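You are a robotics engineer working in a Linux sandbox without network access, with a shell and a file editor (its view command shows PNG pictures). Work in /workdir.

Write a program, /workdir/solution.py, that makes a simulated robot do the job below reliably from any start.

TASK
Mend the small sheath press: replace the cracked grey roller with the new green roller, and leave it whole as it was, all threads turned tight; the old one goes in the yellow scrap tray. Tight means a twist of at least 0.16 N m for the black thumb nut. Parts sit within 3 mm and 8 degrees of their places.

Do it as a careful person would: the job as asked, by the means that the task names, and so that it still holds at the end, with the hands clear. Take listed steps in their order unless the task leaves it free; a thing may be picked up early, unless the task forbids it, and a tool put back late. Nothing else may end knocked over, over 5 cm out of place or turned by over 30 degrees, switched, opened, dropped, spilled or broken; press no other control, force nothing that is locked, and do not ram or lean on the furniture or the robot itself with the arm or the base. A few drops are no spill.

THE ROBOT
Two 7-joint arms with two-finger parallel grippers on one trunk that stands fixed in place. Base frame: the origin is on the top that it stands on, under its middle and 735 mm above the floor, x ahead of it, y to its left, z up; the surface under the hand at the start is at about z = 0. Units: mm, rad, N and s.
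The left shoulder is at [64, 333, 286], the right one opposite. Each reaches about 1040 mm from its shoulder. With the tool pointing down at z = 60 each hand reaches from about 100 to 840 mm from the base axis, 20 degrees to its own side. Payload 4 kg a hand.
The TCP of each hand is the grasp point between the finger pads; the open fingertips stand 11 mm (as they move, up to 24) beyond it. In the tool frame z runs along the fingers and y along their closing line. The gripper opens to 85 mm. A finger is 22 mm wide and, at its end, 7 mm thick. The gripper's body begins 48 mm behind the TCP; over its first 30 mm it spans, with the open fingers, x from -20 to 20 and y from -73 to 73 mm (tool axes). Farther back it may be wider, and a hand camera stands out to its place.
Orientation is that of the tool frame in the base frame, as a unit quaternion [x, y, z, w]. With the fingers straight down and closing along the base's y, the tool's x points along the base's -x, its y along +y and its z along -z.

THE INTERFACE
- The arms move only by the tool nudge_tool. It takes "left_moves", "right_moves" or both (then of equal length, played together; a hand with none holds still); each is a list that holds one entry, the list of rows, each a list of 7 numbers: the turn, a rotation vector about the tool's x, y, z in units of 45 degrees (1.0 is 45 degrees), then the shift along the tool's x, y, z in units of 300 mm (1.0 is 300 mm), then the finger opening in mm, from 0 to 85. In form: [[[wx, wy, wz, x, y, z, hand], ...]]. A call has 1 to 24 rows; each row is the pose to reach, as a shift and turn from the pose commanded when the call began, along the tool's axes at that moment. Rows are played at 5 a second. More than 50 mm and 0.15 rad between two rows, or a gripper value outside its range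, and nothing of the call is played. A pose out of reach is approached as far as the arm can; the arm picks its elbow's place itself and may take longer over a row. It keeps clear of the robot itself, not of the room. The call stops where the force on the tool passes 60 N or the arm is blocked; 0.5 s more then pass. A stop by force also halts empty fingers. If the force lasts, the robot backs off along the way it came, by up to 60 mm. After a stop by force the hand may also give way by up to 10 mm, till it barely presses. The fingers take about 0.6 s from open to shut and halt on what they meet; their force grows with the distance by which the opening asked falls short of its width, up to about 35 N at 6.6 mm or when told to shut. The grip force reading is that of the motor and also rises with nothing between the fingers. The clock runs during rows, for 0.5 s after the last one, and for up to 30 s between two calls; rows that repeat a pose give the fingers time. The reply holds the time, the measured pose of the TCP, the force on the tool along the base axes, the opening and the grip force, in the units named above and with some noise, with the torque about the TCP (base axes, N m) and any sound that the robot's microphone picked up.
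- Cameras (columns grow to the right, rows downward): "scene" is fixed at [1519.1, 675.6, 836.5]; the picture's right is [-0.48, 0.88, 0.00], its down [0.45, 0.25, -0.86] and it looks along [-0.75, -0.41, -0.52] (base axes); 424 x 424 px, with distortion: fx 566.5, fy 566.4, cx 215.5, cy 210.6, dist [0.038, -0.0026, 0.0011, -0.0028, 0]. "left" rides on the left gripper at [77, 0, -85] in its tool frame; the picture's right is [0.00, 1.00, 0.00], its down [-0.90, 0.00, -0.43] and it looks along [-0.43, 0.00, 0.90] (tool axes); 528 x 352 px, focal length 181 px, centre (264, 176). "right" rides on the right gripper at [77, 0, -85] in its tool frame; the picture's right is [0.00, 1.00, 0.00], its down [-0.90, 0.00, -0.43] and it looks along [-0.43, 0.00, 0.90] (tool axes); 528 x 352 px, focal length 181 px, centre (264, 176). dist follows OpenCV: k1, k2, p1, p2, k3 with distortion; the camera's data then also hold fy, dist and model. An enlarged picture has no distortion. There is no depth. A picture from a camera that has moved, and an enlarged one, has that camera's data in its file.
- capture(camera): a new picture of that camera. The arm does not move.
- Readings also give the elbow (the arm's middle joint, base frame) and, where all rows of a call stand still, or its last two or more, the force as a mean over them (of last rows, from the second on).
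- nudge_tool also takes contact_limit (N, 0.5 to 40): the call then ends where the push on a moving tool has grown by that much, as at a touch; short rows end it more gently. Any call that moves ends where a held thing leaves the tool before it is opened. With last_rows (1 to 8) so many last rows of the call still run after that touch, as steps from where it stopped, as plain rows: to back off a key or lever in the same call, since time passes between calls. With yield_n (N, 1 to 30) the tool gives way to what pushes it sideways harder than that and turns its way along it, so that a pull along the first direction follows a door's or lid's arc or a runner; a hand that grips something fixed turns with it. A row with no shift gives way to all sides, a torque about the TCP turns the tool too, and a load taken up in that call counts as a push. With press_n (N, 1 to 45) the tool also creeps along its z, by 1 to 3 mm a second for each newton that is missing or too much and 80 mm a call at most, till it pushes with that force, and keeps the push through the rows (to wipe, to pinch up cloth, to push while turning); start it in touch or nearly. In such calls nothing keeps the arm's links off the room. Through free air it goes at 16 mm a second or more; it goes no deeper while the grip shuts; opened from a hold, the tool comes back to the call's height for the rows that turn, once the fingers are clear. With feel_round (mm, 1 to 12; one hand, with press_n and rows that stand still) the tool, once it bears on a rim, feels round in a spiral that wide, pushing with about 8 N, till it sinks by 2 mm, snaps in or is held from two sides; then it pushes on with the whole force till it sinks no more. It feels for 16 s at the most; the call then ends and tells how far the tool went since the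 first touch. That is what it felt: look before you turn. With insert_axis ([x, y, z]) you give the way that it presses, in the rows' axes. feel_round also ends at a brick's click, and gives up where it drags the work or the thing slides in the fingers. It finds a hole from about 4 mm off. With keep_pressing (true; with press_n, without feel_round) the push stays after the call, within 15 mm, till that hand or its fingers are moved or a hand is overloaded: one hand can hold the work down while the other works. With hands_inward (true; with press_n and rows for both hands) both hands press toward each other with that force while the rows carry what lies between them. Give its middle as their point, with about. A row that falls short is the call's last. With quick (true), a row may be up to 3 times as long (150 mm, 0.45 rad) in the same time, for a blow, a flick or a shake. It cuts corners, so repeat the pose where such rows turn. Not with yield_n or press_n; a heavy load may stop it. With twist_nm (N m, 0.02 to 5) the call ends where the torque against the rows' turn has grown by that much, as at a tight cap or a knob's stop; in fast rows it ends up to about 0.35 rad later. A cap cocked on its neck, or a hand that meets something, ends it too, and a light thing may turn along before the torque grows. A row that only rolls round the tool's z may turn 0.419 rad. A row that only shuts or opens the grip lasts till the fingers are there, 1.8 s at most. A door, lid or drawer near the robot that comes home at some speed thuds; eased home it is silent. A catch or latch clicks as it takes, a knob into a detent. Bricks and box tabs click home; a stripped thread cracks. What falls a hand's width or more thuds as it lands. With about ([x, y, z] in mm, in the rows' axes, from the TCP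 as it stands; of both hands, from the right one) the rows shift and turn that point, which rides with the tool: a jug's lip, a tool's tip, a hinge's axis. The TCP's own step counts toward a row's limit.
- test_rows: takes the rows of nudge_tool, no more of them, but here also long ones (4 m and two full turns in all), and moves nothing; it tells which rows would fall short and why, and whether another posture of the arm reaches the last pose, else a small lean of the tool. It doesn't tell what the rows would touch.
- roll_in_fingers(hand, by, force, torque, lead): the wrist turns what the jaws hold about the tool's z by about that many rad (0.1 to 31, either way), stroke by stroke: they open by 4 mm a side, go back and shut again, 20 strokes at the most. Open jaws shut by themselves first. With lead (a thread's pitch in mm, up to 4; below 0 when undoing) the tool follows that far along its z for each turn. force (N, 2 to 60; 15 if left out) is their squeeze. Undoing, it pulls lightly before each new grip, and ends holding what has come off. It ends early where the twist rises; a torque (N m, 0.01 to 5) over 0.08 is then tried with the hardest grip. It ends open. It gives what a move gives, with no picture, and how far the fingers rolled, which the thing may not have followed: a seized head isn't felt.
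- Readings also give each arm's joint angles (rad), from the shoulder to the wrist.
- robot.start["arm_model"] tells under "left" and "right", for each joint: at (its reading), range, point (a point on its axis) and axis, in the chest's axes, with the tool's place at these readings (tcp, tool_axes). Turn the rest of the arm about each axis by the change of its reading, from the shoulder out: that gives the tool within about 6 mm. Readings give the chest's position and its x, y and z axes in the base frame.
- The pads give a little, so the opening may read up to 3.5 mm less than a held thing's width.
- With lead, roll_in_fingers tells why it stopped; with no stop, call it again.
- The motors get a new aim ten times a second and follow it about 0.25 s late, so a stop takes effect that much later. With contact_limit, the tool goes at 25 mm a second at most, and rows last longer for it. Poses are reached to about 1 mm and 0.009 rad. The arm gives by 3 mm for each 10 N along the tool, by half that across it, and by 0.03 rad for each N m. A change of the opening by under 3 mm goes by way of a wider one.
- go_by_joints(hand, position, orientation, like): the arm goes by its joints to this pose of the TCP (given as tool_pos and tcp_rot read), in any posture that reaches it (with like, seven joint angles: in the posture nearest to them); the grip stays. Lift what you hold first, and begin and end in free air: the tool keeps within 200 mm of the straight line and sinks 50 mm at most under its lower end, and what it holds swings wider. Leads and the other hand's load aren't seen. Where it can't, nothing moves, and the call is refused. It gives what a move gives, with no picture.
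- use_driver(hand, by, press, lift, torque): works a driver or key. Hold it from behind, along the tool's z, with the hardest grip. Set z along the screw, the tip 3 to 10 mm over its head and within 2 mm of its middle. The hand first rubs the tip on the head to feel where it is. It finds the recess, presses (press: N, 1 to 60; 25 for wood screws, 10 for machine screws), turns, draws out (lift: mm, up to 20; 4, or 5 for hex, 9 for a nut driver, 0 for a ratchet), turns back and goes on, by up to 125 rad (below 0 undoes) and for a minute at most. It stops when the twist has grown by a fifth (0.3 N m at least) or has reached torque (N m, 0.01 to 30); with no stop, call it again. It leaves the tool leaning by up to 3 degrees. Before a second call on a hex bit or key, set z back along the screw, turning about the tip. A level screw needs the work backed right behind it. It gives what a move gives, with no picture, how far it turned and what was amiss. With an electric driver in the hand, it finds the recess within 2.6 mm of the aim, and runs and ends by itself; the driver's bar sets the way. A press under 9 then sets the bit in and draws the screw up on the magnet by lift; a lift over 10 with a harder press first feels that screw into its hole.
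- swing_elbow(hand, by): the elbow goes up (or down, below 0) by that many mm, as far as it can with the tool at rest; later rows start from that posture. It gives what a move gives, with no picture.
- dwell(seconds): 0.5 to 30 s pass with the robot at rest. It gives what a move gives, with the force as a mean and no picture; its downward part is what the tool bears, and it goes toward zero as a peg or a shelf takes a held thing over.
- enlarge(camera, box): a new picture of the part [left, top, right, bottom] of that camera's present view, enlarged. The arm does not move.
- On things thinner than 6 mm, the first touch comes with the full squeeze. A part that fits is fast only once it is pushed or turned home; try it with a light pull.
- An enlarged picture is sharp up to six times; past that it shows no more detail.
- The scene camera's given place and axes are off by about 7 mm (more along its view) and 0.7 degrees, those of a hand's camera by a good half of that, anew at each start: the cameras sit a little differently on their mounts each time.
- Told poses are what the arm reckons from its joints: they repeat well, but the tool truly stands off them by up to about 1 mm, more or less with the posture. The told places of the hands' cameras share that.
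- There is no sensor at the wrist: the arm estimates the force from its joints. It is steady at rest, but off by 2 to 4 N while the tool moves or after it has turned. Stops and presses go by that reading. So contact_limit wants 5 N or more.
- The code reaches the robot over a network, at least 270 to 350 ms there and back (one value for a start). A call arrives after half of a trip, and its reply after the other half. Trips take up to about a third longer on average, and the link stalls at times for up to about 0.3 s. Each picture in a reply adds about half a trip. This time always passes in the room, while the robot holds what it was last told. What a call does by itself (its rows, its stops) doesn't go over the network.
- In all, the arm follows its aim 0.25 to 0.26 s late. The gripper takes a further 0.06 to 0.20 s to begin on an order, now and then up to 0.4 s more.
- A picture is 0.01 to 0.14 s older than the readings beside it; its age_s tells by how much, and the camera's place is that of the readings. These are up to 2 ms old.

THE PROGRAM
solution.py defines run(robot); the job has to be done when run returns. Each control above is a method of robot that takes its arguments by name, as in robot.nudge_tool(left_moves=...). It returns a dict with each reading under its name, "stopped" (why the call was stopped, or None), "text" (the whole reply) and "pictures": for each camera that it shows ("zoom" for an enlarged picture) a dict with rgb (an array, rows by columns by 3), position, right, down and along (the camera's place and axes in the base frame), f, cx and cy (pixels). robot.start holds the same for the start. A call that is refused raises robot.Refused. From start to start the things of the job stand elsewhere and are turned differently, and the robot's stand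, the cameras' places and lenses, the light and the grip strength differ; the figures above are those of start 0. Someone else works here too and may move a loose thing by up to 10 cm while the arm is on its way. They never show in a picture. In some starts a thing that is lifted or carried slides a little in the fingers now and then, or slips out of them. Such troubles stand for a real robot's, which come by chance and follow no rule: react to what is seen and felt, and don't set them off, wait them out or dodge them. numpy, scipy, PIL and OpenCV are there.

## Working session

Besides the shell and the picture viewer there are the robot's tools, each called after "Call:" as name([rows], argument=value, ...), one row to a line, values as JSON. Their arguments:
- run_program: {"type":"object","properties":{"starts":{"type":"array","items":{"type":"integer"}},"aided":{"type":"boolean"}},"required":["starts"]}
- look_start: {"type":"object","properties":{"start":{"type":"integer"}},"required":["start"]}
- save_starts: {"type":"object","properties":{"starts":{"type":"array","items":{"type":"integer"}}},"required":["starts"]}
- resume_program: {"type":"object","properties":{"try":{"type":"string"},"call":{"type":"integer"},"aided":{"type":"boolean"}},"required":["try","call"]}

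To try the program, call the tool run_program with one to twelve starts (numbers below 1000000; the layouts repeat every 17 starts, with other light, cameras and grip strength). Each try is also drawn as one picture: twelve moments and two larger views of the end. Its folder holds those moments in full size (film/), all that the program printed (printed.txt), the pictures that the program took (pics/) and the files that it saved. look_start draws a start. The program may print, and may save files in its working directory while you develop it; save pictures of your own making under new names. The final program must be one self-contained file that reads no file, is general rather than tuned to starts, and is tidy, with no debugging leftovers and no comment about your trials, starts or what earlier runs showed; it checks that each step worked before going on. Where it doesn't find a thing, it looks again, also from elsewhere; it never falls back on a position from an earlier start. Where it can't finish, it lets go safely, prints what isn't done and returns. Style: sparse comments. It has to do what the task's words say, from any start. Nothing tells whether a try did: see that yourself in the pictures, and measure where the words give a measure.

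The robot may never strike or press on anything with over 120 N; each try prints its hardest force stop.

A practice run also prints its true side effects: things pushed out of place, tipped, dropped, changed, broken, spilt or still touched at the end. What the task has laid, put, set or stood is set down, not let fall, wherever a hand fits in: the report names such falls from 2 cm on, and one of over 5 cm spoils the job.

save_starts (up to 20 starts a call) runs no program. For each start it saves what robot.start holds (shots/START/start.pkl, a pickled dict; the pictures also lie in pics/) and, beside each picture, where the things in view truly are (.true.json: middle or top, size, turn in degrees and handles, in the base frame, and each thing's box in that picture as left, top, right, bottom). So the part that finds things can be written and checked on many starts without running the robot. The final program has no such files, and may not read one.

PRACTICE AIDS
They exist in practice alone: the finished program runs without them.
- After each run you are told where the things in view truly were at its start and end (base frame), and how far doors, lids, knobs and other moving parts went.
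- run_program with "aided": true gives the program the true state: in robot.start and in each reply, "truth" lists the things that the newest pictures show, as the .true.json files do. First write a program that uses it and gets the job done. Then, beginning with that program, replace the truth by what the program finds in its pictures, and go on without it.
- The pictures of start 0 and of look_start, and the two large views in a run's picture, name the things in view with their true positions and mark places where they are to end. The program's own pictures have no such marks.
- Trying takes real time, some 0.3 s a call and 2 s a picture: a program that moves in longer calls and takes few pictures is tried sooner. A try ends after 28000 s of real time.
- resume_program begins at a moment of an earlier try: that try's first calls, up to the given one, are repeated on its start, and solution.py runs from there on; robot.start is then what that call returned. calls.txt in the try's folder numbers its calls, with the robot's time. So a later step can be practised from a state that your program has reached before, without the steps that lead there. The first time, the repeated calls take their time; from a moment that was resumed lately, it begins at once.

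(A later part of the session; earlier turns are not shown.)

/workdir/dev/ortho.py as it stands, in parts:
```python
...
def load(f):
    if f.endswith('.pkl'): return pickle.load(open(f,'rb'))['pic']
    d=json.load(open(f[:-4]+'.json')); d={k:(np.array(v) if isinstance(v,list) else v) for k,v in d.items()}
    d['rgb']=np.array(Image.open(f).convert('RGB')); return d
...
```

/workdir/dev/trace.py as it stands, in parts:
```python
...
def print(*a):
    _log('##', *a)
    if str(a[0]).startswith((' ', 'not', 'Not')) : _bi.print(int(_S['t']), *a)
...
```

```bash
cd /workdir && cat src/f_cell.py
```

```text
GOOD_MATCH = 0.45
HOVER = 60
HELD_SLACK = (3, 0.4, 3, 0.7, 5, 0.7)
FIRST_LOOKS = ((560, 200, 380), (520, 0, 400), (520, 420, 380))
POSTURE = (0.5, 0.3, 0.5, 1.3, -0.2, 1.5, 0)
BOARD_LOOKS = ((300, 20), (120, 130), (-120, 130), (-300, 20), (-100, -90), (130, -90), (430, 20))


def raised(pose, by):
    return shift(z=by) @ pose


def hover(tool):
    return raised(tool @ shift(z=-35), HOVER - 35)


def padded(points, margin):
    return np.concatenate([points - margin, points + margin])


class Cell:
    """The arm and what it knows of its work place: looking, planning, picking up and setting down."""

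    def __init__(self, robot, parts):
        self.robot, self.parts = robot, parts
        self.arm = self.press = self.held = self.hold = None

    def others(self, part=None):
        return [self.press] + [other for other in self.parts if other.pose is not None and other.name != (part and part.name)]

    def obstacles(self, part=None):
        return [Thing(shapes, self.press.pose) for shapes in (GROUND, CRANK_AND_CHOCKS, PEGS)] + self.others(part)

    def on_press(self, pose):
        return inverse(self.press.pose) @ pose

    def look(self, points=None):
        view = self.arm.look(points)
        if self.held:
            self.held.pose = view.tool @ self.hold
        return view

    def get_ready(self):
        """Takes the right hand out of the way, finds the press and calibrates the left hand's camera on it."""
        right = Arm(self.robot, 'right', self.robot.start)
        right.play(right.path(right.aim, shift(-40, -260, max(400 - right.aim[2, 3], 0)) @ right.aim, 40))
        self.arm = Arm(self.robot, 'left', right.reading)
        pads, outward = [], Rotation.from_matrix((spin(Y, -15) @ DOWN)[:3, :3]).as_quat().tolist()
        for place in FIRST_LOOKS:
            self.arm.take_up(self.robot.go_by_joints(hand='left', position=list(place), orientation=outward, like=list(POSTURE)))
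            pads = pads or self.calibrate_on_pads()
            if self.find_press():
                return self.measure_press(pads)
        raise Trouble('the press was not found')

    def calibrate_on_pads(self):
        pads = []
        for opening in (45, 85):
            self.arm.grip(opening)
            self.arm.grip(opening)
            for sign in (-1, 1):
                pad = apply(self.arm.pose, [0, sign * (opening / 2 + 3), fingertip(opening) - 18])
                view = self.look(padded(pad[None], 22))
                view.hand = Thing(pad_seams(self.arm.width), view.tool)
                pads.append((view, view.hand))
        shifts = grid(1.5, 13.5, 13.5, 15)
        scores = sum(view.edge_scores(pad, shifts @ view.told[:3, :3].T, 1.5, []) for view, pad in pads)
        View.mount = frame(-shifts[scores.argmax()])
        fit([], [], [], [], 1.5, (3, 3, 3, 0.3, 0.3, 0.3), pads)
        return pads

    def find_press(self):
        view = self.look()
        whole = Thing(PRESS + FITTED_PARTS, shift(*view.tool[:2, 3], 12))
        shifts = view.likely(whole, grid(6, 330, 330, 0))
        if not len(shifts):
            return False
        for pose in view.guesses(whole, [whole.pose @ spin(Z, yaw) for yaw in range(0, 360, 6)], shifts, 6, [], 4):
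            zoom = self.look(padded(whole.at(pose).points, 15))
            poses = [pose @ spin(Z, yaw + flip) for yaw in range(-6, 7, 2) for flip in (0, 180)]
            match, pose = zoom.refine(whole, poses, grid(2, 12, 12, 4), 2, (3, 3, 3, 0, 0, 2), [])
            if match > 0.55:
                self.press = Thing(PRESS, pose)
                outward = pose[:3, 0] @ (pose[:3, 3] - self.arm.shoulder) > 0
                self.facing = (pose @ spin(Z, 0 if outward else 180) @ DOWN)[:3, :3]
                return True
        return False

    def measure_press(self, pads):
        fitted = [part for part in self.parts if part.name in FITTED]
        for part in fitted:
            part.pose = self.press.pose @ part.seat
        views = []
        for x, height, yaw in ((0, 280, 90), (0, 280, -90), (0, 280, 0), (STUD_X, 235, 0), (-STUD_X, 235, 0)):
            self.travel(frame(apply(self.press.pose, [x, 0, height]), turn(Z * np.radians(yaw)) @ self.facing))
            near = norm(self.press.points - apply(self.press.pose, [x, 0, 130])) < (60 if x else 200)
            views.append(self.look(padded(self.press.points[near], 25)))
        board = apply(self.press.pose, grid(10, 150, 130, 0) + [0, 50, 0])
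        View.white = np.median(np.concatenate([view.sample(view.rgb, board[view.shown(board, self.others())]) for view in views[:3]]), axis=0)
        for view in views:
            view.maps.clear()
        clues = [part for part in fitted if isinstance(part, (Nut, Bar))]
        rest = [part for part in fitted if part not in clues]
        for reach in (3, 1):
            fit(views, [self.press, *clues], [(3, 3, 3, 0, 0, 2)] + [part.slack for part in clues], rest, reach,
                (1, 1, 1, 0.4, 0.4, 0.4), pads)
        if min(view.match(self.press, fitted) for view in views) < 0.8 * GOOD_MATCH:
            raise Trouble('the press could not be measured')
        for part in fitted:
            part.pose = self.press.pose @ part.seat

    def free(self, tool, margin):
        if not self.arm.reaches(tool):
            return False
        moving = [hand(round(max(self.arm.width, self.arm.opening))).at(tool)]
        if self.held:
            moving.append(self.held.at(tool @ self.hold))
        return all(thing.clear_of(self.obstacles(self.held), margin) for thing in moving)

    def lifted(self, tool, height):
        """The pose raised to this height, and drawn towards the shoulder as far as the reach asks."""
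        tool = raised(tool, max(height - self.on_press(tool)[2, 3], 0))
        inward = unit((self.arm.shoulder - tool[:3, 3]) * [1, 1, 0])
        return next(filter(self.arm.reaches, (frame(inward * way) @ tool for way in range(0, 250, 5))), tool)

    def travel(self, goal):
        """Goes up, across and down, as low as is clear of everything."""
        arm = self.arm
        lowest = 105 if norm((goal - arm.aim)[:2, 3]) > 30 else 0
        for margin, height in itertools.product((12, 5), (lowest, 140, 180, 210, 240, 270)):
            start, end = self.lifted(arm.aim, height), self.lifted(goal, height)
            if (all(self.free(pose, margin) for pose in [start] + arm.path(start, end, 15))
                    and all(self.free(pose, 2) for pose in arm.path(arm.aim, start, 20) + arm.path(goal, end, 20))):
                legs = [leg for leg in ((arm.aim, start), (start, end), (end, goal)) if not np.allclose(*leg)]
                arm.sweep([pose for leg in legs for pose in arm.path(*leg, 30 if self.held else 45)] or [goal])
                return self.check_grip()
        raise Trouble('there is no clear way')

    def vantage(self, point, distance, yaw=0):
        axis = np.cross(unit((point - self.arm.shoulder) * [1, 1, 0]), Z)
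        poses = [frame(point, turn(axis * np.radians(lean)) @ turn(Z * np.radians(yaw)) @ self.facing) @ shift(z=-distance)
                 for lean in range(0, 61, 3)]
        return next((pose for pose in poses if self.arm.reaches(pose @ shift(z=15)) and self.free(pose, 15)), None)

    def track(self, part, reach=10):
        """Measures the part where it is thought to be, and tells whether it is there."""
        view = self.look(padded(part.points, reach))
        turns = [spin(Z, yaw) for yaw in (-part.yaw_step, 0, part.yaw_step)] if part.slack[5] else [np.eye(4)]
        poses = [part.pose @ turned @ spin(Y, tilt) for turned in turns for tilt in part.tilts]
        match, pose = view.refine(part, poses, grid(2, reach, reach, part.unevenness), 2, part.slack, self.others(part))
        if match > GOOD_MATCH:
            part.pose = pose
        return match > GOOD_MATCH

    def scan(self, part, point):
        """Searches the present view round the point for the part."""
        view = self.look()
        step = 5 if isinstance(part, Tray) else 3
        places = point * [1, 1, 0] + self.press.place * Z + grid(step, 190, 190, 0)
        floors = [self.obstacles()[0]] + [other for other in self.others(part) if isinstance(other, Tray)]
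        sky = point + 1e6 * Z
        places[:, 2] += (1 - np.min([floor.entry(sky, places).min(0) for floor in floors], axis=0)).clip(-2e-5) * 1e6
        taken = np.min([other.gap(places + 12 * Z) for other in self.others(part)], axis=0) < 5
        middle = frame(point * [1, 1, 0] + self.press.place * Z, self.press.pose[:3, :3])
        poses = [middle @ rest for rest in part.rests()]
        shifts = view.likely(part.at(poses[0]), places[~taken] - middle[:3, 3])
        found = view.guesses(part, poses, shifts, step, [], 4) if len(shifts) else []
        before = part.pose
        for part.pose in found:
            if self.track(part, 8):
                return True
        part.pose = before
        return False

    def seek(self, part, first=None):
        """Looks for the part, first where it was and then all over the board."""
        points = [apply(self.press.pose, [x, y, 0]) for x, y in BOARD_LOOKS]
        first = apply(self.press.pose, [*first, 0]) if part.pose is None else part.place
        first = first * [1, 1, 0] + self.press.place * Z
        looks = [(first, 0), (first, 80), (first, -80)] + [(point, 0) for point in sorted(points, key=lambda point: norm(point - first))]
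        for point, yaw in looks:
            poses = [self.vantage(point, distance, yaw) for distance in (190, 250)]
            poses = [pose for pose in poses if pose is not None]
            if poses:
                self.arm.opening = 85
                self.travel(poses[0])
                if self.scan(part, point):
                    return
        raise Trouble(f'the {part.name} was not found')

    def awkward(self, tools):
        """A cost for leaning the tool and for turning the wrist far."""
        lean = np.degrees(np.arccos(np.clip(-tools[..., 2, 2], -1, 1)))
        yaw = np.degrees(np.arccos(np.clip(unit(tools[..., :3, 0] * [1, 1, 0]) @ self.facing[:, 0], -1, 1)))
        return lean / 8 + yaw / 100 + 100 * (yaw > 140) - tools[..., :3, 0] @ self.arm.aim[:3, 0] / 10

    def fits(self, part, tool, opening):
        """Whether the open hand can come to the tool's pose and shut on the part there."""
        obstacles = self.obstacles(part)
        way = [tool, tool @ shift(z=-15), tool @ shift(z=-35), hover(tool)]
        return (self.arm.reaches(np.array([*way, raised(tool, 25)])).all()
                and hand(round(part.width)).at(tool).clear_of(obstacles, 1)
                and all(hand(opening).at(pose).clear_of([*obstacles, part], 1.5) for pose in way))

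    def levelled(self, part):
        """The part's pose, set upright about the place of the grip if it leans only a little."""
        pose, pivot = part.pose, shift(z=max(part.grip - 18, 0))
        if angle(pose[:3, 2], Z) > 7:
            return pose
        lean = np.cross(pose[:3, 2], Z) @ pose[:3, :3]
        return pose @ pivot @ frame(axes=turn(lean)) @ inverse(pivot)

    def plan_grasp(self, part):
        costs, grasps = (np.array(column) for column in zip(*part.grasps()))
        twins = np.array(part.twins())
        tools = self.levelled(part) @ twins[:, None] @ grasps
        costs = (costs + self.awkward(tools))[..., None] + [0, 1]
        costs[~self.arm.reaches(tools)] = np.inf
        for twin, grasp, tight in zip(*np.unravel_index(np.argsort(costs, axis=None), costs.shape)):
            if costs[twin, grasp, tight] > 100:
                break
            opening = round(part.width + (9 if tight else 16))
            if self.fits(part, tools[twin, grasp], opening):
                return twins[twin], grasps[grasp], opening
        raise Trouble(f'the {part.name} cannot be gripped where it lies')

    def approach(self, part):
        """Brings the open fingers round the part."""
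        for _ in range(5):
            twin, grasp, self.arm.opening = self.plan_grasp(part)
            planned = self.levelled(part) @ twin @ grasp
            self.travel(hover(planned))
            if not self.track(part):
                self.seek(part)
                continue
            tool = self.levelled(part) @ twin @ grasp
            if norm(tool[:3, 3] - planned[:3, 3]) < 6 and self.fits(part, tool, self.arm.opening):
                part.pose = part.pose @ twin
                self.arm.move(tool @ shift(z=-35))
                self.arm.probe(tool, 10)
                if norm(self.arm.pose[:3, 3] - tool[:3, 3]) > 3:
                    raise Trouble(f'the fingers met something at the {part.name}')
                return
        raise Trouble(f'the {part.name} does not stay in its place')

    def pick(self, part):
        self.approach(part)
        self.arm.grip(0)
        if abs(self.arm.width - part.width + 0.5) > 3:
            raise Trouble(f'the fingers missed the {part.name}')
        self.take(part, inverse(self.arm.pose) @ part.pose)

    def take(self, part, hold):
        """Lifts the gripped part clear."""
        hold[1, 3] = 0
        self.held = part
        self.hold = frame(hold[:3, 3], turn(np.cross(hold[:3, 1], -Y)) @ hold[:3, :3])
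        self.lift()
        self.check_hold()

    def lift(self):
        part = self.held
        x, y, z = self.on_press(self.arm.pose @ self.hold)[:3, 3]
        rise = part.mouth + 14 - z if abs(x) < 140 and abs(y) < 40 else 35
        goal = self.lifted(raised(self.arm.aim, max(rise, 5)), 0)
        for force in (12, 20, 25):
            stopped = self.arm.probe(goal, force, 5)
            self.check_grip()
            if not stopped:
                return
        raise Trouble(f'the {part.name} is stuck')

    def check_grip(self):
        if self.held and self.arm.width < self.held.width - 6:
            part, self.held = self.held, None
            part.pose = self.arm.pose @ self.hold
            raise Trouble(f'the {part.name} has slipped out')

    def check_hold(self):
        """Measures how the part sits in the fingers."""
        part = self.held
        points = part.at(self.arm.pose @ self.hold).points
        views = [self.look(padded(points, 8))]
        ahead = apply(inverse(self.arm.pose), points)[:, 0]
        if ahead.max() > 50:
            views.append(self.look(padded(points[ahead > min(ahead.max(), 105) - 35], 8)))
        pivot = shift(z=max(part.grip - 18, 0))
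        slack = np.multiply(HELD_SLACK, np.array(part.slack) > 0)
        for reach, leans in ((4, [0]), (16, range(-30, 31, 5))):
            poses = [part.pose @ pivot @ spin(Y, lean) @ inverse(pivot) for lean in leans]
            shifts = grid(2, reach, 0, reach) @ views[0].tool[:3, :3].T
            match, pose = views[0].refine(part, poses, shifts, 2, slack, [])
            if match > GOOD_MATCH + (0.1 if reach < 10 else 0):
                part.pose = pose
                fit(views, [part], [slack], [], 1.5)
                self.hold = inverse(views[0].tool) @ part.pose
                return
        raise Trouble(f'the {part.name} does not sit in the fingers as it should')

    def tool_for(self, pose):
        """The handiest pose of the tool that gives the held part this pose."""
        tools = [pose @ twin @ inverse(self.hold) for twin in Part.twins(self.held)]
        return min(tools, key=self.awkward)

    def room_at(self, pose):
        """Whether the held part can be set down so, leaving room to grip it and its neighbours."""
        part, tool = self.held, self.tool_for(pose)
        there, loose = part.at(pose), self.obstacles(part)[1:]
        hands = [hand(round(other.width + 16)).at(other.pose @ other.grasp()) for other in self.others(part)[1:]
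                 if not isinstance(other, Tray) and other.place[2] < self.press.place[2] + 30]
        again = min([pose @ twin @ part.grasp(lean) for twin in Part.twins(part) for lean in part.leans],
                    key=lambda grasp: self.awkward(grasp) + 100 * ~self.arm.reaches(hover(grasp)))
        return (there.clear_of(loose, 10) and there.clear_of(hands, 5)
                and all(self.arm.reaches(hover(grasp)) and self.arm.reaches(grasp) for grasp in (tool, again))
                and all(hand(round(part.width + 16)).at(grasp).clear_of(loose, 7) for grasp in (tool, again)))

    def free_spot(self, view=None):
        part = self.held
        offsets = grid(10, 500, 300)
        for x, y in part.spot + offsets[np.argsort(norm(offsets))]:
            pose = self.press.pose @ shift(x, y, part.base)
            half = np.ptp(skeleton(tuple(part.shapes)), axis=0) / 2
            foot = grid(4, half[0] + 8, half[1] + 22, 0) + [x, y, -1]
            if BOARD.gap(foot).max() > 0 or not self.room_at(pose):
                continue
            if view:
                foot = apply(self.press.pose, foot + Z)
                foot = foot[view.shown(foot, self.obstacles()[1:])]
                if len(foot) and np.mean(view.sample(view.colour_map('board'), foot) < 0.2) > 0.06:
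                    continue
            return pose
        raise Trouble(f'there is no room for the {part.name}')

    def park(self):
        """Stands the held part on a bare place of the board."""
        self.travel(hover(self.tool_for(self.free_spot())))
        self.set_down(self.free_spot(self.look()))

    def set_down(self, pose):
        self.travel(raised(self.tool_for(pose), 20))
        self.check_hold()
        tool = self.tool_for(pose)
        self.arm.move(raised(tool, 8))
        self.arm.probe(raised(tool, -1.5), 8, 3)
        self.check_grip()
        if self.arm.pose[2, 3] - tool[2, 3] > 3:
            raise Trouble(f'the {self.held.name} met something on its way down')
        self.let_go()

    def let_go(self):
        part, self.held = self.held, None
        part.pose = self.arm.pose @ self.hold
        self.arm.grip(part.width + 12)
        self.back_off()
        if not self.track(part):
            self.seek(part)

    def back_off(self):
        clear = self.lifted(hover(self.arm.aim), 0)
        self.arm.probe(self.arm.aim @ shift(z=-25), 15, 5)
        self.arm.move(clear)
```

```bash
cd /workdir && cat src/g_job.py; cat dev/trace.py; cat dev/off.py; cat mkresume.py; cat lg; cat tr.py
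```

```text
TIGHT = 0.3
FITTED = ('near nut', 'far nut', 'top bar', 'near block', 'far block', 'grey roller')


class Repair(Cell):
    def __init__(self, robot):
        self.nuts = [Nut('near nut', shift(-STUD_X, 0, 170.5), (-275, 155)), Nut('far nut', shift(STUD_X, 0, 170.5), (-230, 155))]
        self.bar = Bar('top bar', shift(z=156.5), (10, 155))
        self.blocks = [Block('near block', shift(-SLOT_X, 0, 105), (-190, 150)), Block('far block', shift(SLOT_X, 0, 105), (-150, 150))]
        self.old, self.new = Roller('grey', shift(z=96), (235, 145)), Roller('green', shift(z=96), (235, 145))
        self.tray = Tray('scrap tray')
        super().__init__(robot, [*self.nuts, self.bar, *self.blocks, self.old, self.new, self.tray])

    def steps(self):
        yield 'finding the green roller', self.seek, self.new, BOARD_LOOKS[0]
        yield 'finding the scrap tray', self.seek, self.tray, BOARD_LOOKS[3]
        for nut in self.nuts:
            yield f'undoing the {nut.name}', self.unscrew, nut
        for part in (self.bar, *self.blocks):
            yield f'taking off the {part.name}', self.take_off, part
        yield 'scrapping the grey roller', self.scrap
        for part in (self.new, *self.blocks, self.bar, *self.nuts):
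            yield f'fitting the {part.name}', self.mount, part
        for nut in self.nuts:
            yield f'tightening the {nut.name}', self.tighten, nut

    def off_seat(self, part):
        """How far the part is from its seat: sideways, upwards and in its lean."""
        pose = inverse(part.seat) @ self.on_press(part.pose)
        lean = abs(90 - angle(pose[:3, 0], Z)) if isinstance(part, Roller) else angle(pose[:3, 2], Z)
        return norm(pose[:2, 3]), pose[2, 3], lean

    def seated(self, part):
        sideways, up, lean = self.off_seat(part)
        return sideways < 2.5 and -2.5 < up < (10 if isinstance(part, Nut) else 1.8) and lean < 7

    def over_nut(self, nut):
        """Centres the open fingers on the nut at their present height and turn."""
        self.arm.opening = 44
        place = nut.place * [1, 1, 0] + self.arm.pose[2, 3] * Z
        self.arm.move(frame(place, self.facing), 10)

    def unscrew(self, nut):
        if not self.seated(nut):
            return self.take_off(nut)
        self.approach(nut)
        for _ in range(4):
            if 'come off' in self.arm.roll(by=-31, lead=-nut.pitch, force=30):
                self.take(nut, inverse(nut.grasp()))
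                return self.park()
            self.over_nut(nut)
        raise Trouble(f'the {nut.name} does not come off')

    def take_off(self, part):
        if self.on_press(part.pose)[2, 3] > 40:
            self.pick(part)
            self.park()

    def scrapped(self):
        return (abs(apply(inverse(self.tray.pose), self.old.points)).max(0) < (92, 107, 48)).all()

    def scrap(self):
        if not self.scrapped():
            self.seek(self.tray)
            self.pick(self.old)
            for _ in range(4):
                before = self.tray.place
                self.travel(raised(self.tool_for(self.place_in_tray()), 110))
                if not self.track(self.tray) and not self.scan(self.tray, before):
                    self.seek(self.tray)
                if norm(self.tray.place - before) < 8:
                    break
            self.set_down(self.place_in_tray())
            self.arm.move(raised(self.arm.aim, 90))
            if not self.track(self.tray):
                self.seek(self.tray)
        if not self.scrapped():
            raise Trouble('the grey roller does not lie in the tray')

    def place_in_tray(self):
        for x, roll in itertools.product((0, 20, -20, 40, -40), (0, 10, -10, 20, -20)):
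            pose = self.tray.pose @ shift(x, 0, self.tray.floor + self.old.base) @ spin(Z, 90) @ spin(X, roll)
            if self.fits(self.old.at(pose), self.tool_for(pose), 52):
                return pose
        raise Trouble('the tray is out of reach')

    def mount(self, part):
        for _ in range(3):
            if self.seated(part):
                return
            self.pick(part)
            seat = self.press.pose @ part.seat
            tool = self.tool_for(seat)
            if angle(tool[:3, 2], -Z) < part.most_lean and self.fits(part.at(seat), tool, round(part.width + 12)):
                self.insert(part)
            else:
                self.park()
        if not self.seated(part):
            raise Trouble(f'the {part.name} does not sit in its place')

    def sight_seat(self, part):
        """The part's seat, from a look at the press from where the hand now is."""
        press = self.press.at(self.press.pose)
        x, _, z = skeleton(tuple(PRESS)).T
        side = part.seat[0, 3] or self.on_press(self.arm.pose)[0, 0]
        view = self.look(padded(press.points[(x * np.sign(side) > 70) & (z > 100)], 5))
        fit([view], [press], [(1.5, 1.5, 0.2, 0, 0, 0.05)], self.others()[1:], 1.5)
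        if view.match(press, self.others()[1:]) < 0.7 * GOOD_MATCH:
            raise Trouble('the press is not where it was')
        return press.pose @ part.seat

    def insert(self, part):
        arm = self.arm
        depth = part.mouth - part.seat[2, 3]
        self.travel(raised(self.tool_for(self.press.pose @ part.seat), depth + 16))
        self.check_hold()
        tool = self.tool_for(self.sight_seat(part))
        arm.move(raised(tool, depth + 6), 5)
        self.check_grip()
        if isinstance(part, Nut):
            tool = raised(tool, part.thread_start - part.seat[2, 3])
        for _ in range(4):
            self.lower(tool)
            if self.caught() if isinstance(part, Nut) else arm.pose[2, 3] - tool[2, 3] < 1.8:
                return self.let_go()
            if isinstance(part, Nut):
                self.lower(tool)
            if not self.feel_for_way_in(part, tool):
                break
            tool = frame((arm.pose - tool)[:3, 3] * [1, 1, 0]) @ tool
        raise Trouble(f'the {part.name} does not go in')

    def lower(self, tool):
        for force in (8, 8, 8):
            before = self.arm.pose[2, 3]
            met = self.arm.probe(raised(tool, -2), force, 3)
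            self.check_grip()
            if not met or before - self.arm.pose[2, 3] < 1:
                return

    def caught(self):
        """Whether the thread holds the nut against a light pull."""
        level = self.arm.pose[2, 3]
        rest = raised(self.arm.aim, level - self.arm.aim[2, 3])
        self.arm.play([rest, raised(rest, 2), raised(rest, 4)])
        caught = self.arm.pose[2, 3] - level < 2
        if caught:
            self.arm.play([rest])
        return caught

    def feel_for_way_in(self, part, tool):
        """Rubs the part round in a widening spiral, lightly pressed down, till it sinks."""
        level = self.arm.pose[2, 3]
        pressed = raised(tool, level - 2 - tool[2, 3])
        turns = np.arange(1, 11) / 10
        for ring in range(7):
            ring = 0.5 * (ring + turns) * np.exp(2j * np.pi * turns)
            across = 0.2 if isinstance(part, Roller) else 1
            self.arm.play([pressed @ shift(point.real, across * point.imag) for point in ring], contact_limit=14)
            self.check_grip()
            if self.arm.pose[2, 3] < level - 0.9:
                return True
        return False

    def tighten(self, nut):
        self.approach(nut)
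        for _ in range(5):
            stop = self.arm.roll(by=25, lead=nut.pitch, torque=TIGHT)
            if stop:
                break
            self.over_nut(nut)
        self.over_nut(nut)
        self.back_off()
        if not self.track(nut) or abs(self.off_seat(nut)[1]) > 2.5:
            raise Trouble(f'the {nut.name} has not run down')

    def recover(self):
        """Empties the hand safely and lifts it clear."""
        if self.held:
            if not self.free(self.arm.aim, 12):
                self.lift()
            self.park()
        elif not self.free(self.arm.aim, 15):
            self.arm.grip(min(max(self.arm.width, self.arm.opening) + 6, 85))
            self.back_off()

    def run(self):
        self.get_ready()
        for name, action, *details in self.steps():
            print(name)
            for attempt in range(5):
                try:
                    if attempt:
                        self.recover()
                    action(*details)
                    break
                except Trouble as trouble:
                    print(' ', trouble)
            else:
                raise Trouble(f'not done: {name}')
        self.travel(self.lifted(self.arm.aim, 280))


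def run(robot):
    try:
        Repair(robot).run()
    except Trouble as trouble:
        print(trouble)


# ---- development tracing ----
import pickle as _pk, time as _time, builtins as _bi
np.set_printoptions(precision=1, suppress=True, linewidth=250)
_S = dict(t=0, n=0, truth=[], job=None, f=None)
def _log(*a):
    if _S['f'] is None: _S['f'] = open('log.txt', 'w')
    _bi.print(f"{_S['t']:7.1f}", *a, file=_S['f'], flush=True)
def print(*a):
    _log('##', *a)
    if str(a[0]).startswith((' ', 'not', 'Not')) : _bi.print(int(_S['t']), *a)
def _e(P):
    return np.r_[P[:3, 3], Rotation.from_matrix(P[:3, :3]).as_euler('ZYX', degrees=True)]
def _truth(part):
    key = {'Nut': 'nut', 'Bar': 'bar', 'Block': 'block', 'Spring': 'spring', 'Tray': 'tray'}.get(type(part).__name__) or part.name
    c = [t for t in _S['truth'] if key in t['name'] and 'centre' in t]
    if not c or part.pose is None: return ''
    mid = apply(part.pose, [0, 0, {'block': 21.2, 'tray': 15}.get(key, 0)])
    t = min(c, key=lambda t: norm(t['centre'] - mid))
    return f"true {t['centre']} {t['yaw']} tilt {t['tilt']} err {mid - t['centre']}"
class _Robot:
    def __init__(s, r): s.r = r; s.start = r.start; s.Refused = r.Refused; s.k = 0
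    def __getattr__(s, name):
        def call(**kw):
            r = getattr(s.r, name)(**kw); s.k += 1
            if 'pictures' in r and r['pictures']:
                _S['truth'] = r.get('truth') or []
                job = _S['job']; pic = dict(list(r['pictures'].values())[0])
                pic['rgb'] = cv2.imencode('.png', pic['rgb'])[1]
                _S['n'] = s.k
                _pk.dump(dict(pic=pic, w=job.arm.width, truth=_S['truth'], mount=View.mount, white=View.white, press=job.press and job.press.pose,
                              parts={p.name: p.pose for p in job.parts}, held=job.held and job.held.name, hold=job.hold), open(f'v{s.k:04d}.pkl', 'wb'))
            elif 'clock' in r:
                _S['t'] = r['clock']
                R = Rotation.from_quat(r['left_tcp_rot']).as_matrix()
                extra = [l[:260] for l in r['text'].split('\n') if not l.startswith(('right_', 'left_', 'chest', 'clock', 'left joint', 'right joint', 'stopped in', 'left joints'))]
                opts = {k: v for k, v in kw.items() if 'moves' not in k and k not in ('hand', 'like', 'position', 'orientation')}
                rows = kw.get('left_moves', [[]])[0]
                _log(f'  {s.k}', name[:5], len(rows), opts or '', _e(frame(r['left_tool_pos'], R @ DOWN[:3, :3])), 'F', r['left_ft_force'], 'w', r['left_grip_width'], 'q', np.array(r['left_joint angles'])[[0, 2, 5, 6]],
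                     ('CONTACT' if "row's line" in (r['stopped'] or '') else (r['stopped'] or '')[:300]), *extra)
            return r
        return call
def _wrap(cls, name, after):
    f = getattr(cls, name)
    def g(self, *a, **k):
        t = _time.process_time()
        out = f(self, *a, **k)
        after(self, a, out, _time.process_time() - t)
        return out
    setattr(cls, name, g)
_wrap(View, 'refine', lambda s, a, o, t: _S.update(m=round(o[0], 2)))
_wrap(Cell, 'track', lambda s, a, o, t: _log('track', _S['n'], a[0].name, _S['m'], _e(a[0].pose), _truth(a[0])))
_wrap(Cell, 'check_hold', lambda s, a, o, t: _log('hold', _S['n'], s.held.name, _S['m'], _e(DOWN @ s.hold), _truth(s.held)))
_wrap(Cell, 'scan', lambda s, a, o, t: _log('scan', a[0].name, o, round(t, 1)))
_wrap(Cell, 'plan_grasp', lambda s, a, o, t: _log('plan', _e(o[0])[3:], _e(o[1] @ DOWN), o[2], round(t, 1)))
_wrap(Cell, 'find_press', lambda s, a, o, t: _log('find_press', o, _S.get('m'), s.press and _e(s.press.pose), round(t, 1)))
_wrap(Cell, 'measure_press', lambda s, a, o, t: _log('press', _e(s.press.pose), 'mount', _e(View.mount), View.white))
_wrap(Cell, 'free_spot', lambda s, a, o, t: _log('spot', s.on_press(o)[:3, 3], round(t, 1)))
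_wrap(Repair, 'sight_seat', lambda s, a, o, t: _log('seat', _S['n'], (inverse(a[0].seat) @ s.on_press(o))[:3, 3], 'tool', _e(s.tool_for(o) @ DOWN)))
_init = Cell.__init__
def _init2(s, *a): _init(s, *a); _S['job'] = s
Cell.__init__ = _init2
_run = run
def run(robot):
    try: _run(_Robot(robot))
    except Exception:
        import traceback; _log(traceback.format_exc()); raise
import pickle,glob,sys,time
exec(''.join(open(f).read() for f in sorted(glob.glob('/workdir/src/[a-z]_*.py'))))
np.set_printoptions(precision=2,suppress=True,linewidth=200)
def lv(run,k):
    f=glob.glob(f'/workdir/runs/{run}*/v{k:04d}.pkl')[0]; d=pickle.load(open(f,'rb'))
    pic=dict(d['pic']); pic['rgb']=cv2.imdecode(pic['rgb'],-1)
    View.mount=d['mount']; View.white=d['white']
    v=View(pic,d['w']); v.d=d; v.file=f
    j=Repair(None); v.job=j
    if d['press'] is not None: j.press=Thing(PRESS,d['press'])
    for p in j.parts:
        p.pose=d['parts'].get(p.name)
        if p.name==d['held']: j.held=p; j.hold=d['hold']; p.pose=v.tool@j.hold
    v.part={p.name:p for p in j.parts}
    return v
def draw(v,things=None,sc=2,hand=False,gamma=0.7,label=None):
    if things is None: things=[t for t in [v.job.press]+v.job.parts if t is not None and t.pose is not None]
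    im=cv2.resize(np.uint8(255*(v.rgb/255)**gamma),None,fx=sc,fy=sc,interpolation=cv2.INTER_CUBIC)
    for t in list(things)+[v.hand]*hand:
        p,px,n=v.outline(t,[o for o in things if o is not t])
        for q in px: cv2.circle(im,tuple(np.int32(((q+.5)*sc-.5)*16)),int(9*sc)+2,(0,255,255),-1,cv2.LINE_AA,4)
    cv2.putText(im,label or v.file.split('/runs/')[-1],(4,14),0,0.45,(255,0,0),1,cv2.LINE_AA)
    return im
def save(ims,n,out='/workdir/pics/m.png'):
    h=max(i.shape[0] for i in ims);w=max(i.shape[1] for i in ims)
    m=np.zeros((h*((len(ims)+n-1)//n),w*n,3),'u1')
    for k,i in enumerate(ims): m[k//n*h:k//n*h+i.shape[0],k%n*w:k%n*w+i.shape[1]]=i
    cv2.imwrite(out,m[...,::-1])
def show(P): return np.r_[P[:3,3],Rotation.from_matrix(P[:3,:3]).as_euler('ZYX',degrees=True)]
# mkresume.py RUN PKL STEP  -> dev/resume.py
import sys,pickle,glob,numpy as np
run,k,step=sys.argv[1],int(sys.argv[2]),sys.argv[3]
d=pickle.load(open(glob.glob(f'/workdir/runs/{run}*/v{k:04d}.pkl')[0],'rb'))
am=pickle.load(open(sorted(glob.glob('/workdir/shots/*/start.pkl'))[0],'rb'))['arm_model']
L=lambda a: None if a is None else np.array(a).tolist()
import json
am=json.loads(json.dumps(am,default=L))
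open('/workdir/dev/resume.py','w').write(f'''
_D={dict(mount=L(d['mount']),white=L(d['white']),press=L(d['press']),parts={n:L(p) for n,p in d['parts'].items()})!r}
_AM={am!r}
def _ready(self):
    self.robot.start.setdefault('arm_model',_AM)
    self.arm=Arm(self.robot,'left',self.robot.start)
    View.mount=np.array(_D['mount']); View.white=np.array(_D['white'])
    self.press=Thing(PRESS,np.array(_D['press']))
    self.facing=(self.press.pose@DOWN)[:3,:3]
    for p in self.parts:
        if _D['parts'].get(p.name) is not None: p.pose=np.array(_D['parts'][p.name])
Cell.get_ready=_ready
_steps=Repair.steps
Repair.steps=lambda s: itertools.dropwhile(lambda e: e[0]!={step!r}, _steps(s))
''')
#!/bin/sh
# lg RUN [from-time] [to-time]
f=$(ls -d /workdir/runs/$1*/ | head -1)log.txt
awk -v a=${2:-0} -v b=${3:-99999} '$1>=a && $1<=b || $1 !~ /^[0-9]/' $f | sed 's/   */ /g; s/\[ /[/g; s/ \]/]/g; s/ q \[[^]]*\]//; s/contact_limit/cl/' | sed 's/ stopped: .*//' | cut -c1-${W:-230}
import pickle,glob,sys,numpy as np
# tr.py RUN name : the true places of a thing over the pictures, where they change
last=None
for f in sorted(glob.glob(f'/workdir/runs/{sys.argv[1]}*/v*.pkl')):
    d=pickle.load(open(f,'rb'))
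    now=[(t['centre'],t['yaw'],t['tilt']) for t in d['truth'] if sys.argv[2] in t['name']]
    key=[np.round(np.array(c)/2).tolist() for c,_,_ in now]
    if now and key!=last: print(f[-8:-4], now)
    if now: last=key; lf=f
    elif len(sys.argv)>3: print(f[-8:-4],'-')
print('last seen',lf[-8:-4])
```

View /workdir/start0/pics/000_scene.png

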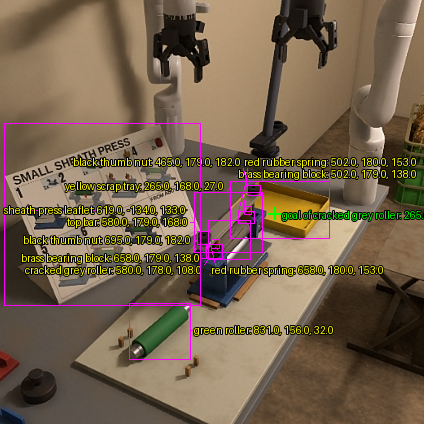

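```bash
cd /workdir && ls runs; ls runs/015_start7* | head -20; cat start0/pics/000_scene.json | head -50; ls shots | head -30; python3 -c "
import json
for t in json.load(open('shots/0/pics/000_scene.true.json')) if True else []: print(t)
" 2>&1 | head -40; nproc; free -g
```

```text
002_start0
003_start0
004_start0
005_start0
006_start0
007_start0
008_start0
009_start0
010_start1
010_start2
010_start3
010_start4
010_start5
010_start6
011_start0
012_start0
013_start0
014_start0
014_start14
014_start2
014_start9
015_start0
015_start14
015_start2
015_start7
015_start8
015_start9
calls.txt
film
film.png
log.txt
pics
printed.txt
solution.py
v0005.pkl
v0006.pkl
v0009.pkl
v0010.pkl
v0011.pkl
v0012.pkl
v0014.pkl
v0017.pkl
v0019.pkl
v0021.pkl
v0023.pkl
v0025.pkl
v0026.pkl
{"position": [1519.1, 675.6, 836.5], "right": [-0.4838, 0.8752, 0.0], "down": [0.4527, 0.2503, -0.8558], "along": [-0.749, -0.414, -0.5173], "f": 566.5, "cx": 215.5, "cy": 210.6, "fy": 566.4, "dist": [0.038, -0.0026, 0.0011, -0.0028, 0], "model": "radial", "age_s": 0.112}0
1
10
11
12
13
14
15
16
2
3
4
5
6
7
8
9
time_s
things
2
               total        used        free      shared  buff/cache   available
Mem:               3           0           3           0           0           3
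Swap:              0           0           0
```

```bash
cd /workdir && for s in 0 14 2 7 8 9; do echo == $s; cat runs/015_start$s/printed.txt | cut -c1-150; done; python3 -c "
import json
for t in json.load(open('shots/0/pics/000_scene.true.json'))['things']: print(t)
"
```

```text
== 0
892   the near nut does not go in
949   the near nut does not go in
1006   the near nut does not go in
1064   the near nut does not go in
1088   the fingers met something at the near nut
1088 not done: fitting the near nut
== 14
850   the far block does not go in
952   the far block does not sit in its place
1021   the far block does not sit in its place
1096   the far block does not go in
1172   the far block does not go in
1172 not done: fitting the far block
== 2
282   a move was stopped (stopped in row 16 (left hand): the held thing left the tool; the commanded pose is now the measured one)
286   the near nut has slipped out
297   the near nut cannot be gripped where it lies
639   the grey roller has slipped out
662   the fingers missed the grey roller
727   the grey roller does not stay in its place
770   the fingers missed the grey roller
806   the grey roller cannot be gripped where it lies
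806 not done: scrapping the grey roller
== 7
865   the near nut does not go in
923   the near nut does not go in
982   the near nut does not go in
1042   the near nut does not go in
1103   the near nut does not go in
1103 not done: fitting the near nut
== 8
303   a move was stopped (out of reach)
304   a move was stopped (out of reach)
305   a move was stopped (out of reach)
306   a move was stopped (out of reach)
307   a move was stopped (out of reach)
307 not done: undoing the far nut
== 9
668   a move was stopped (stopped in row 8 (left hand): the held thing left the tool; the commanded pose is now the measured one)
670   the green roller has slipped out
697   a move was stopped (stopped in row 7 (left hand): the arm was blocked; the commanded pose is now the measured one)
706   the green roller met something on its way down
728   the fingers met something at the green roller
728 not done: fitting the green roller
{'name': 'green roller', 'centre': [831.0, 156.0, 32.0], 'size': [167.0, 40.0, 40.0], 'yaw': 174.0, 'tilt': 0, 'foot_top_z': [12.0, 52.0], 'box': [129, 303, 190, 359]}
{'name': 'brass bearing block', 'centre': [658.0, 179.0, 138.0], 'size': [21.0, 32.0, 42.0], 'yaw': -180.0, 'tilt': 3, 'foot_top_z': [117.0, 160.0], 'box': [206, 244, 222, 258]}
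{'name': 'red rubber spring', 'centre': [658.0, 180.0, 153.0], 'size': [22.0, 21.0, 20.0], 'yaw': -180.0, 'tilt': 3, 'foot_top_z': [143.0, 164.0], 'box': [211, 239, 219, 248]}
{'name': 'brass bearing block', 'centre': [502.0, 179.0, 138.0], 'size': [21.0, 32.0, 42.0], 'yaw': -180.0, 'tilt': 3, 'foot_top_z': [117.0, 160.0], 'box': [238, 211, 254, 223]}
{'name': 'red rubber spring', 'centre': [502.0, 180.0, 153.0], 'size': [22.0, 21.0, 20.0], 'yaw': 180.0, 'tilt': 3, 'foot_top_z': [143.0, 164.0], 'box': [244, 206, 251, 214]}
{'name': 'top bar', 'centre': [580.0, 179.0, 168.0], 'size': [264.0, 26.0, 10.0], 'yaw': 180.0, 'tilt': 3, 'foot_top_z': [163.0, 174.0], 'box': [194, 192, 262, 252]}
{'name': 'black thumb nut', 'centre': [695.0, 179.0, 182.0], 'size': [30.0, 30.0, 16.0], 'yaw': -180.0, 'tilt': 0, 'foot_top_z': [174.0, 190.0], 'box': [197, 231, 211, 244]}
{'name': 'black thumb nut', 'centre': [465.0, 179.0, 182.0], 'size': [30.0, 30.0, 16.0], 'yaw': -180.0, 'tilt': 0, 'foot_top_z': [174.0, 190.0], 'box': [247, 185, 260, 195]}
{'name': 'cracked grey roller', 'centre': [580.0, 178.0, 108.0], 'size': [167.0, 40.0, 40.0], 'yaw': -180.0, 'tilt': 6, 'foot_top_z': [86.0, 130.0], 'box': [208, 220, 250, 259]}
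{'name': 'mangle scrap', 'top': [265.0, 169.0, 16.0], 'size': [184.0, 214.0], 'yaw': -180.0}
{'name': 'sheath press leaflet', 'centre': [619.0, -134.0, 133.0], 'size': [420.0, 193.0, 265.0], 'yaw': 163.0, 'tilt': 0, 'foot_top_z': [0.0, 265.0], 'box': [4, 123, 200, 305]}
{'name': 'yellow scrap tray', 'centre': [265.0, 168.0, 27.0], 'size': [190.0, 220.0, 30.0], 'yaw': -180.0, 'tilt': 0, 'foot_top_z': [12.0, 42.0], 'box': [230, 181, 329, 238]}
```

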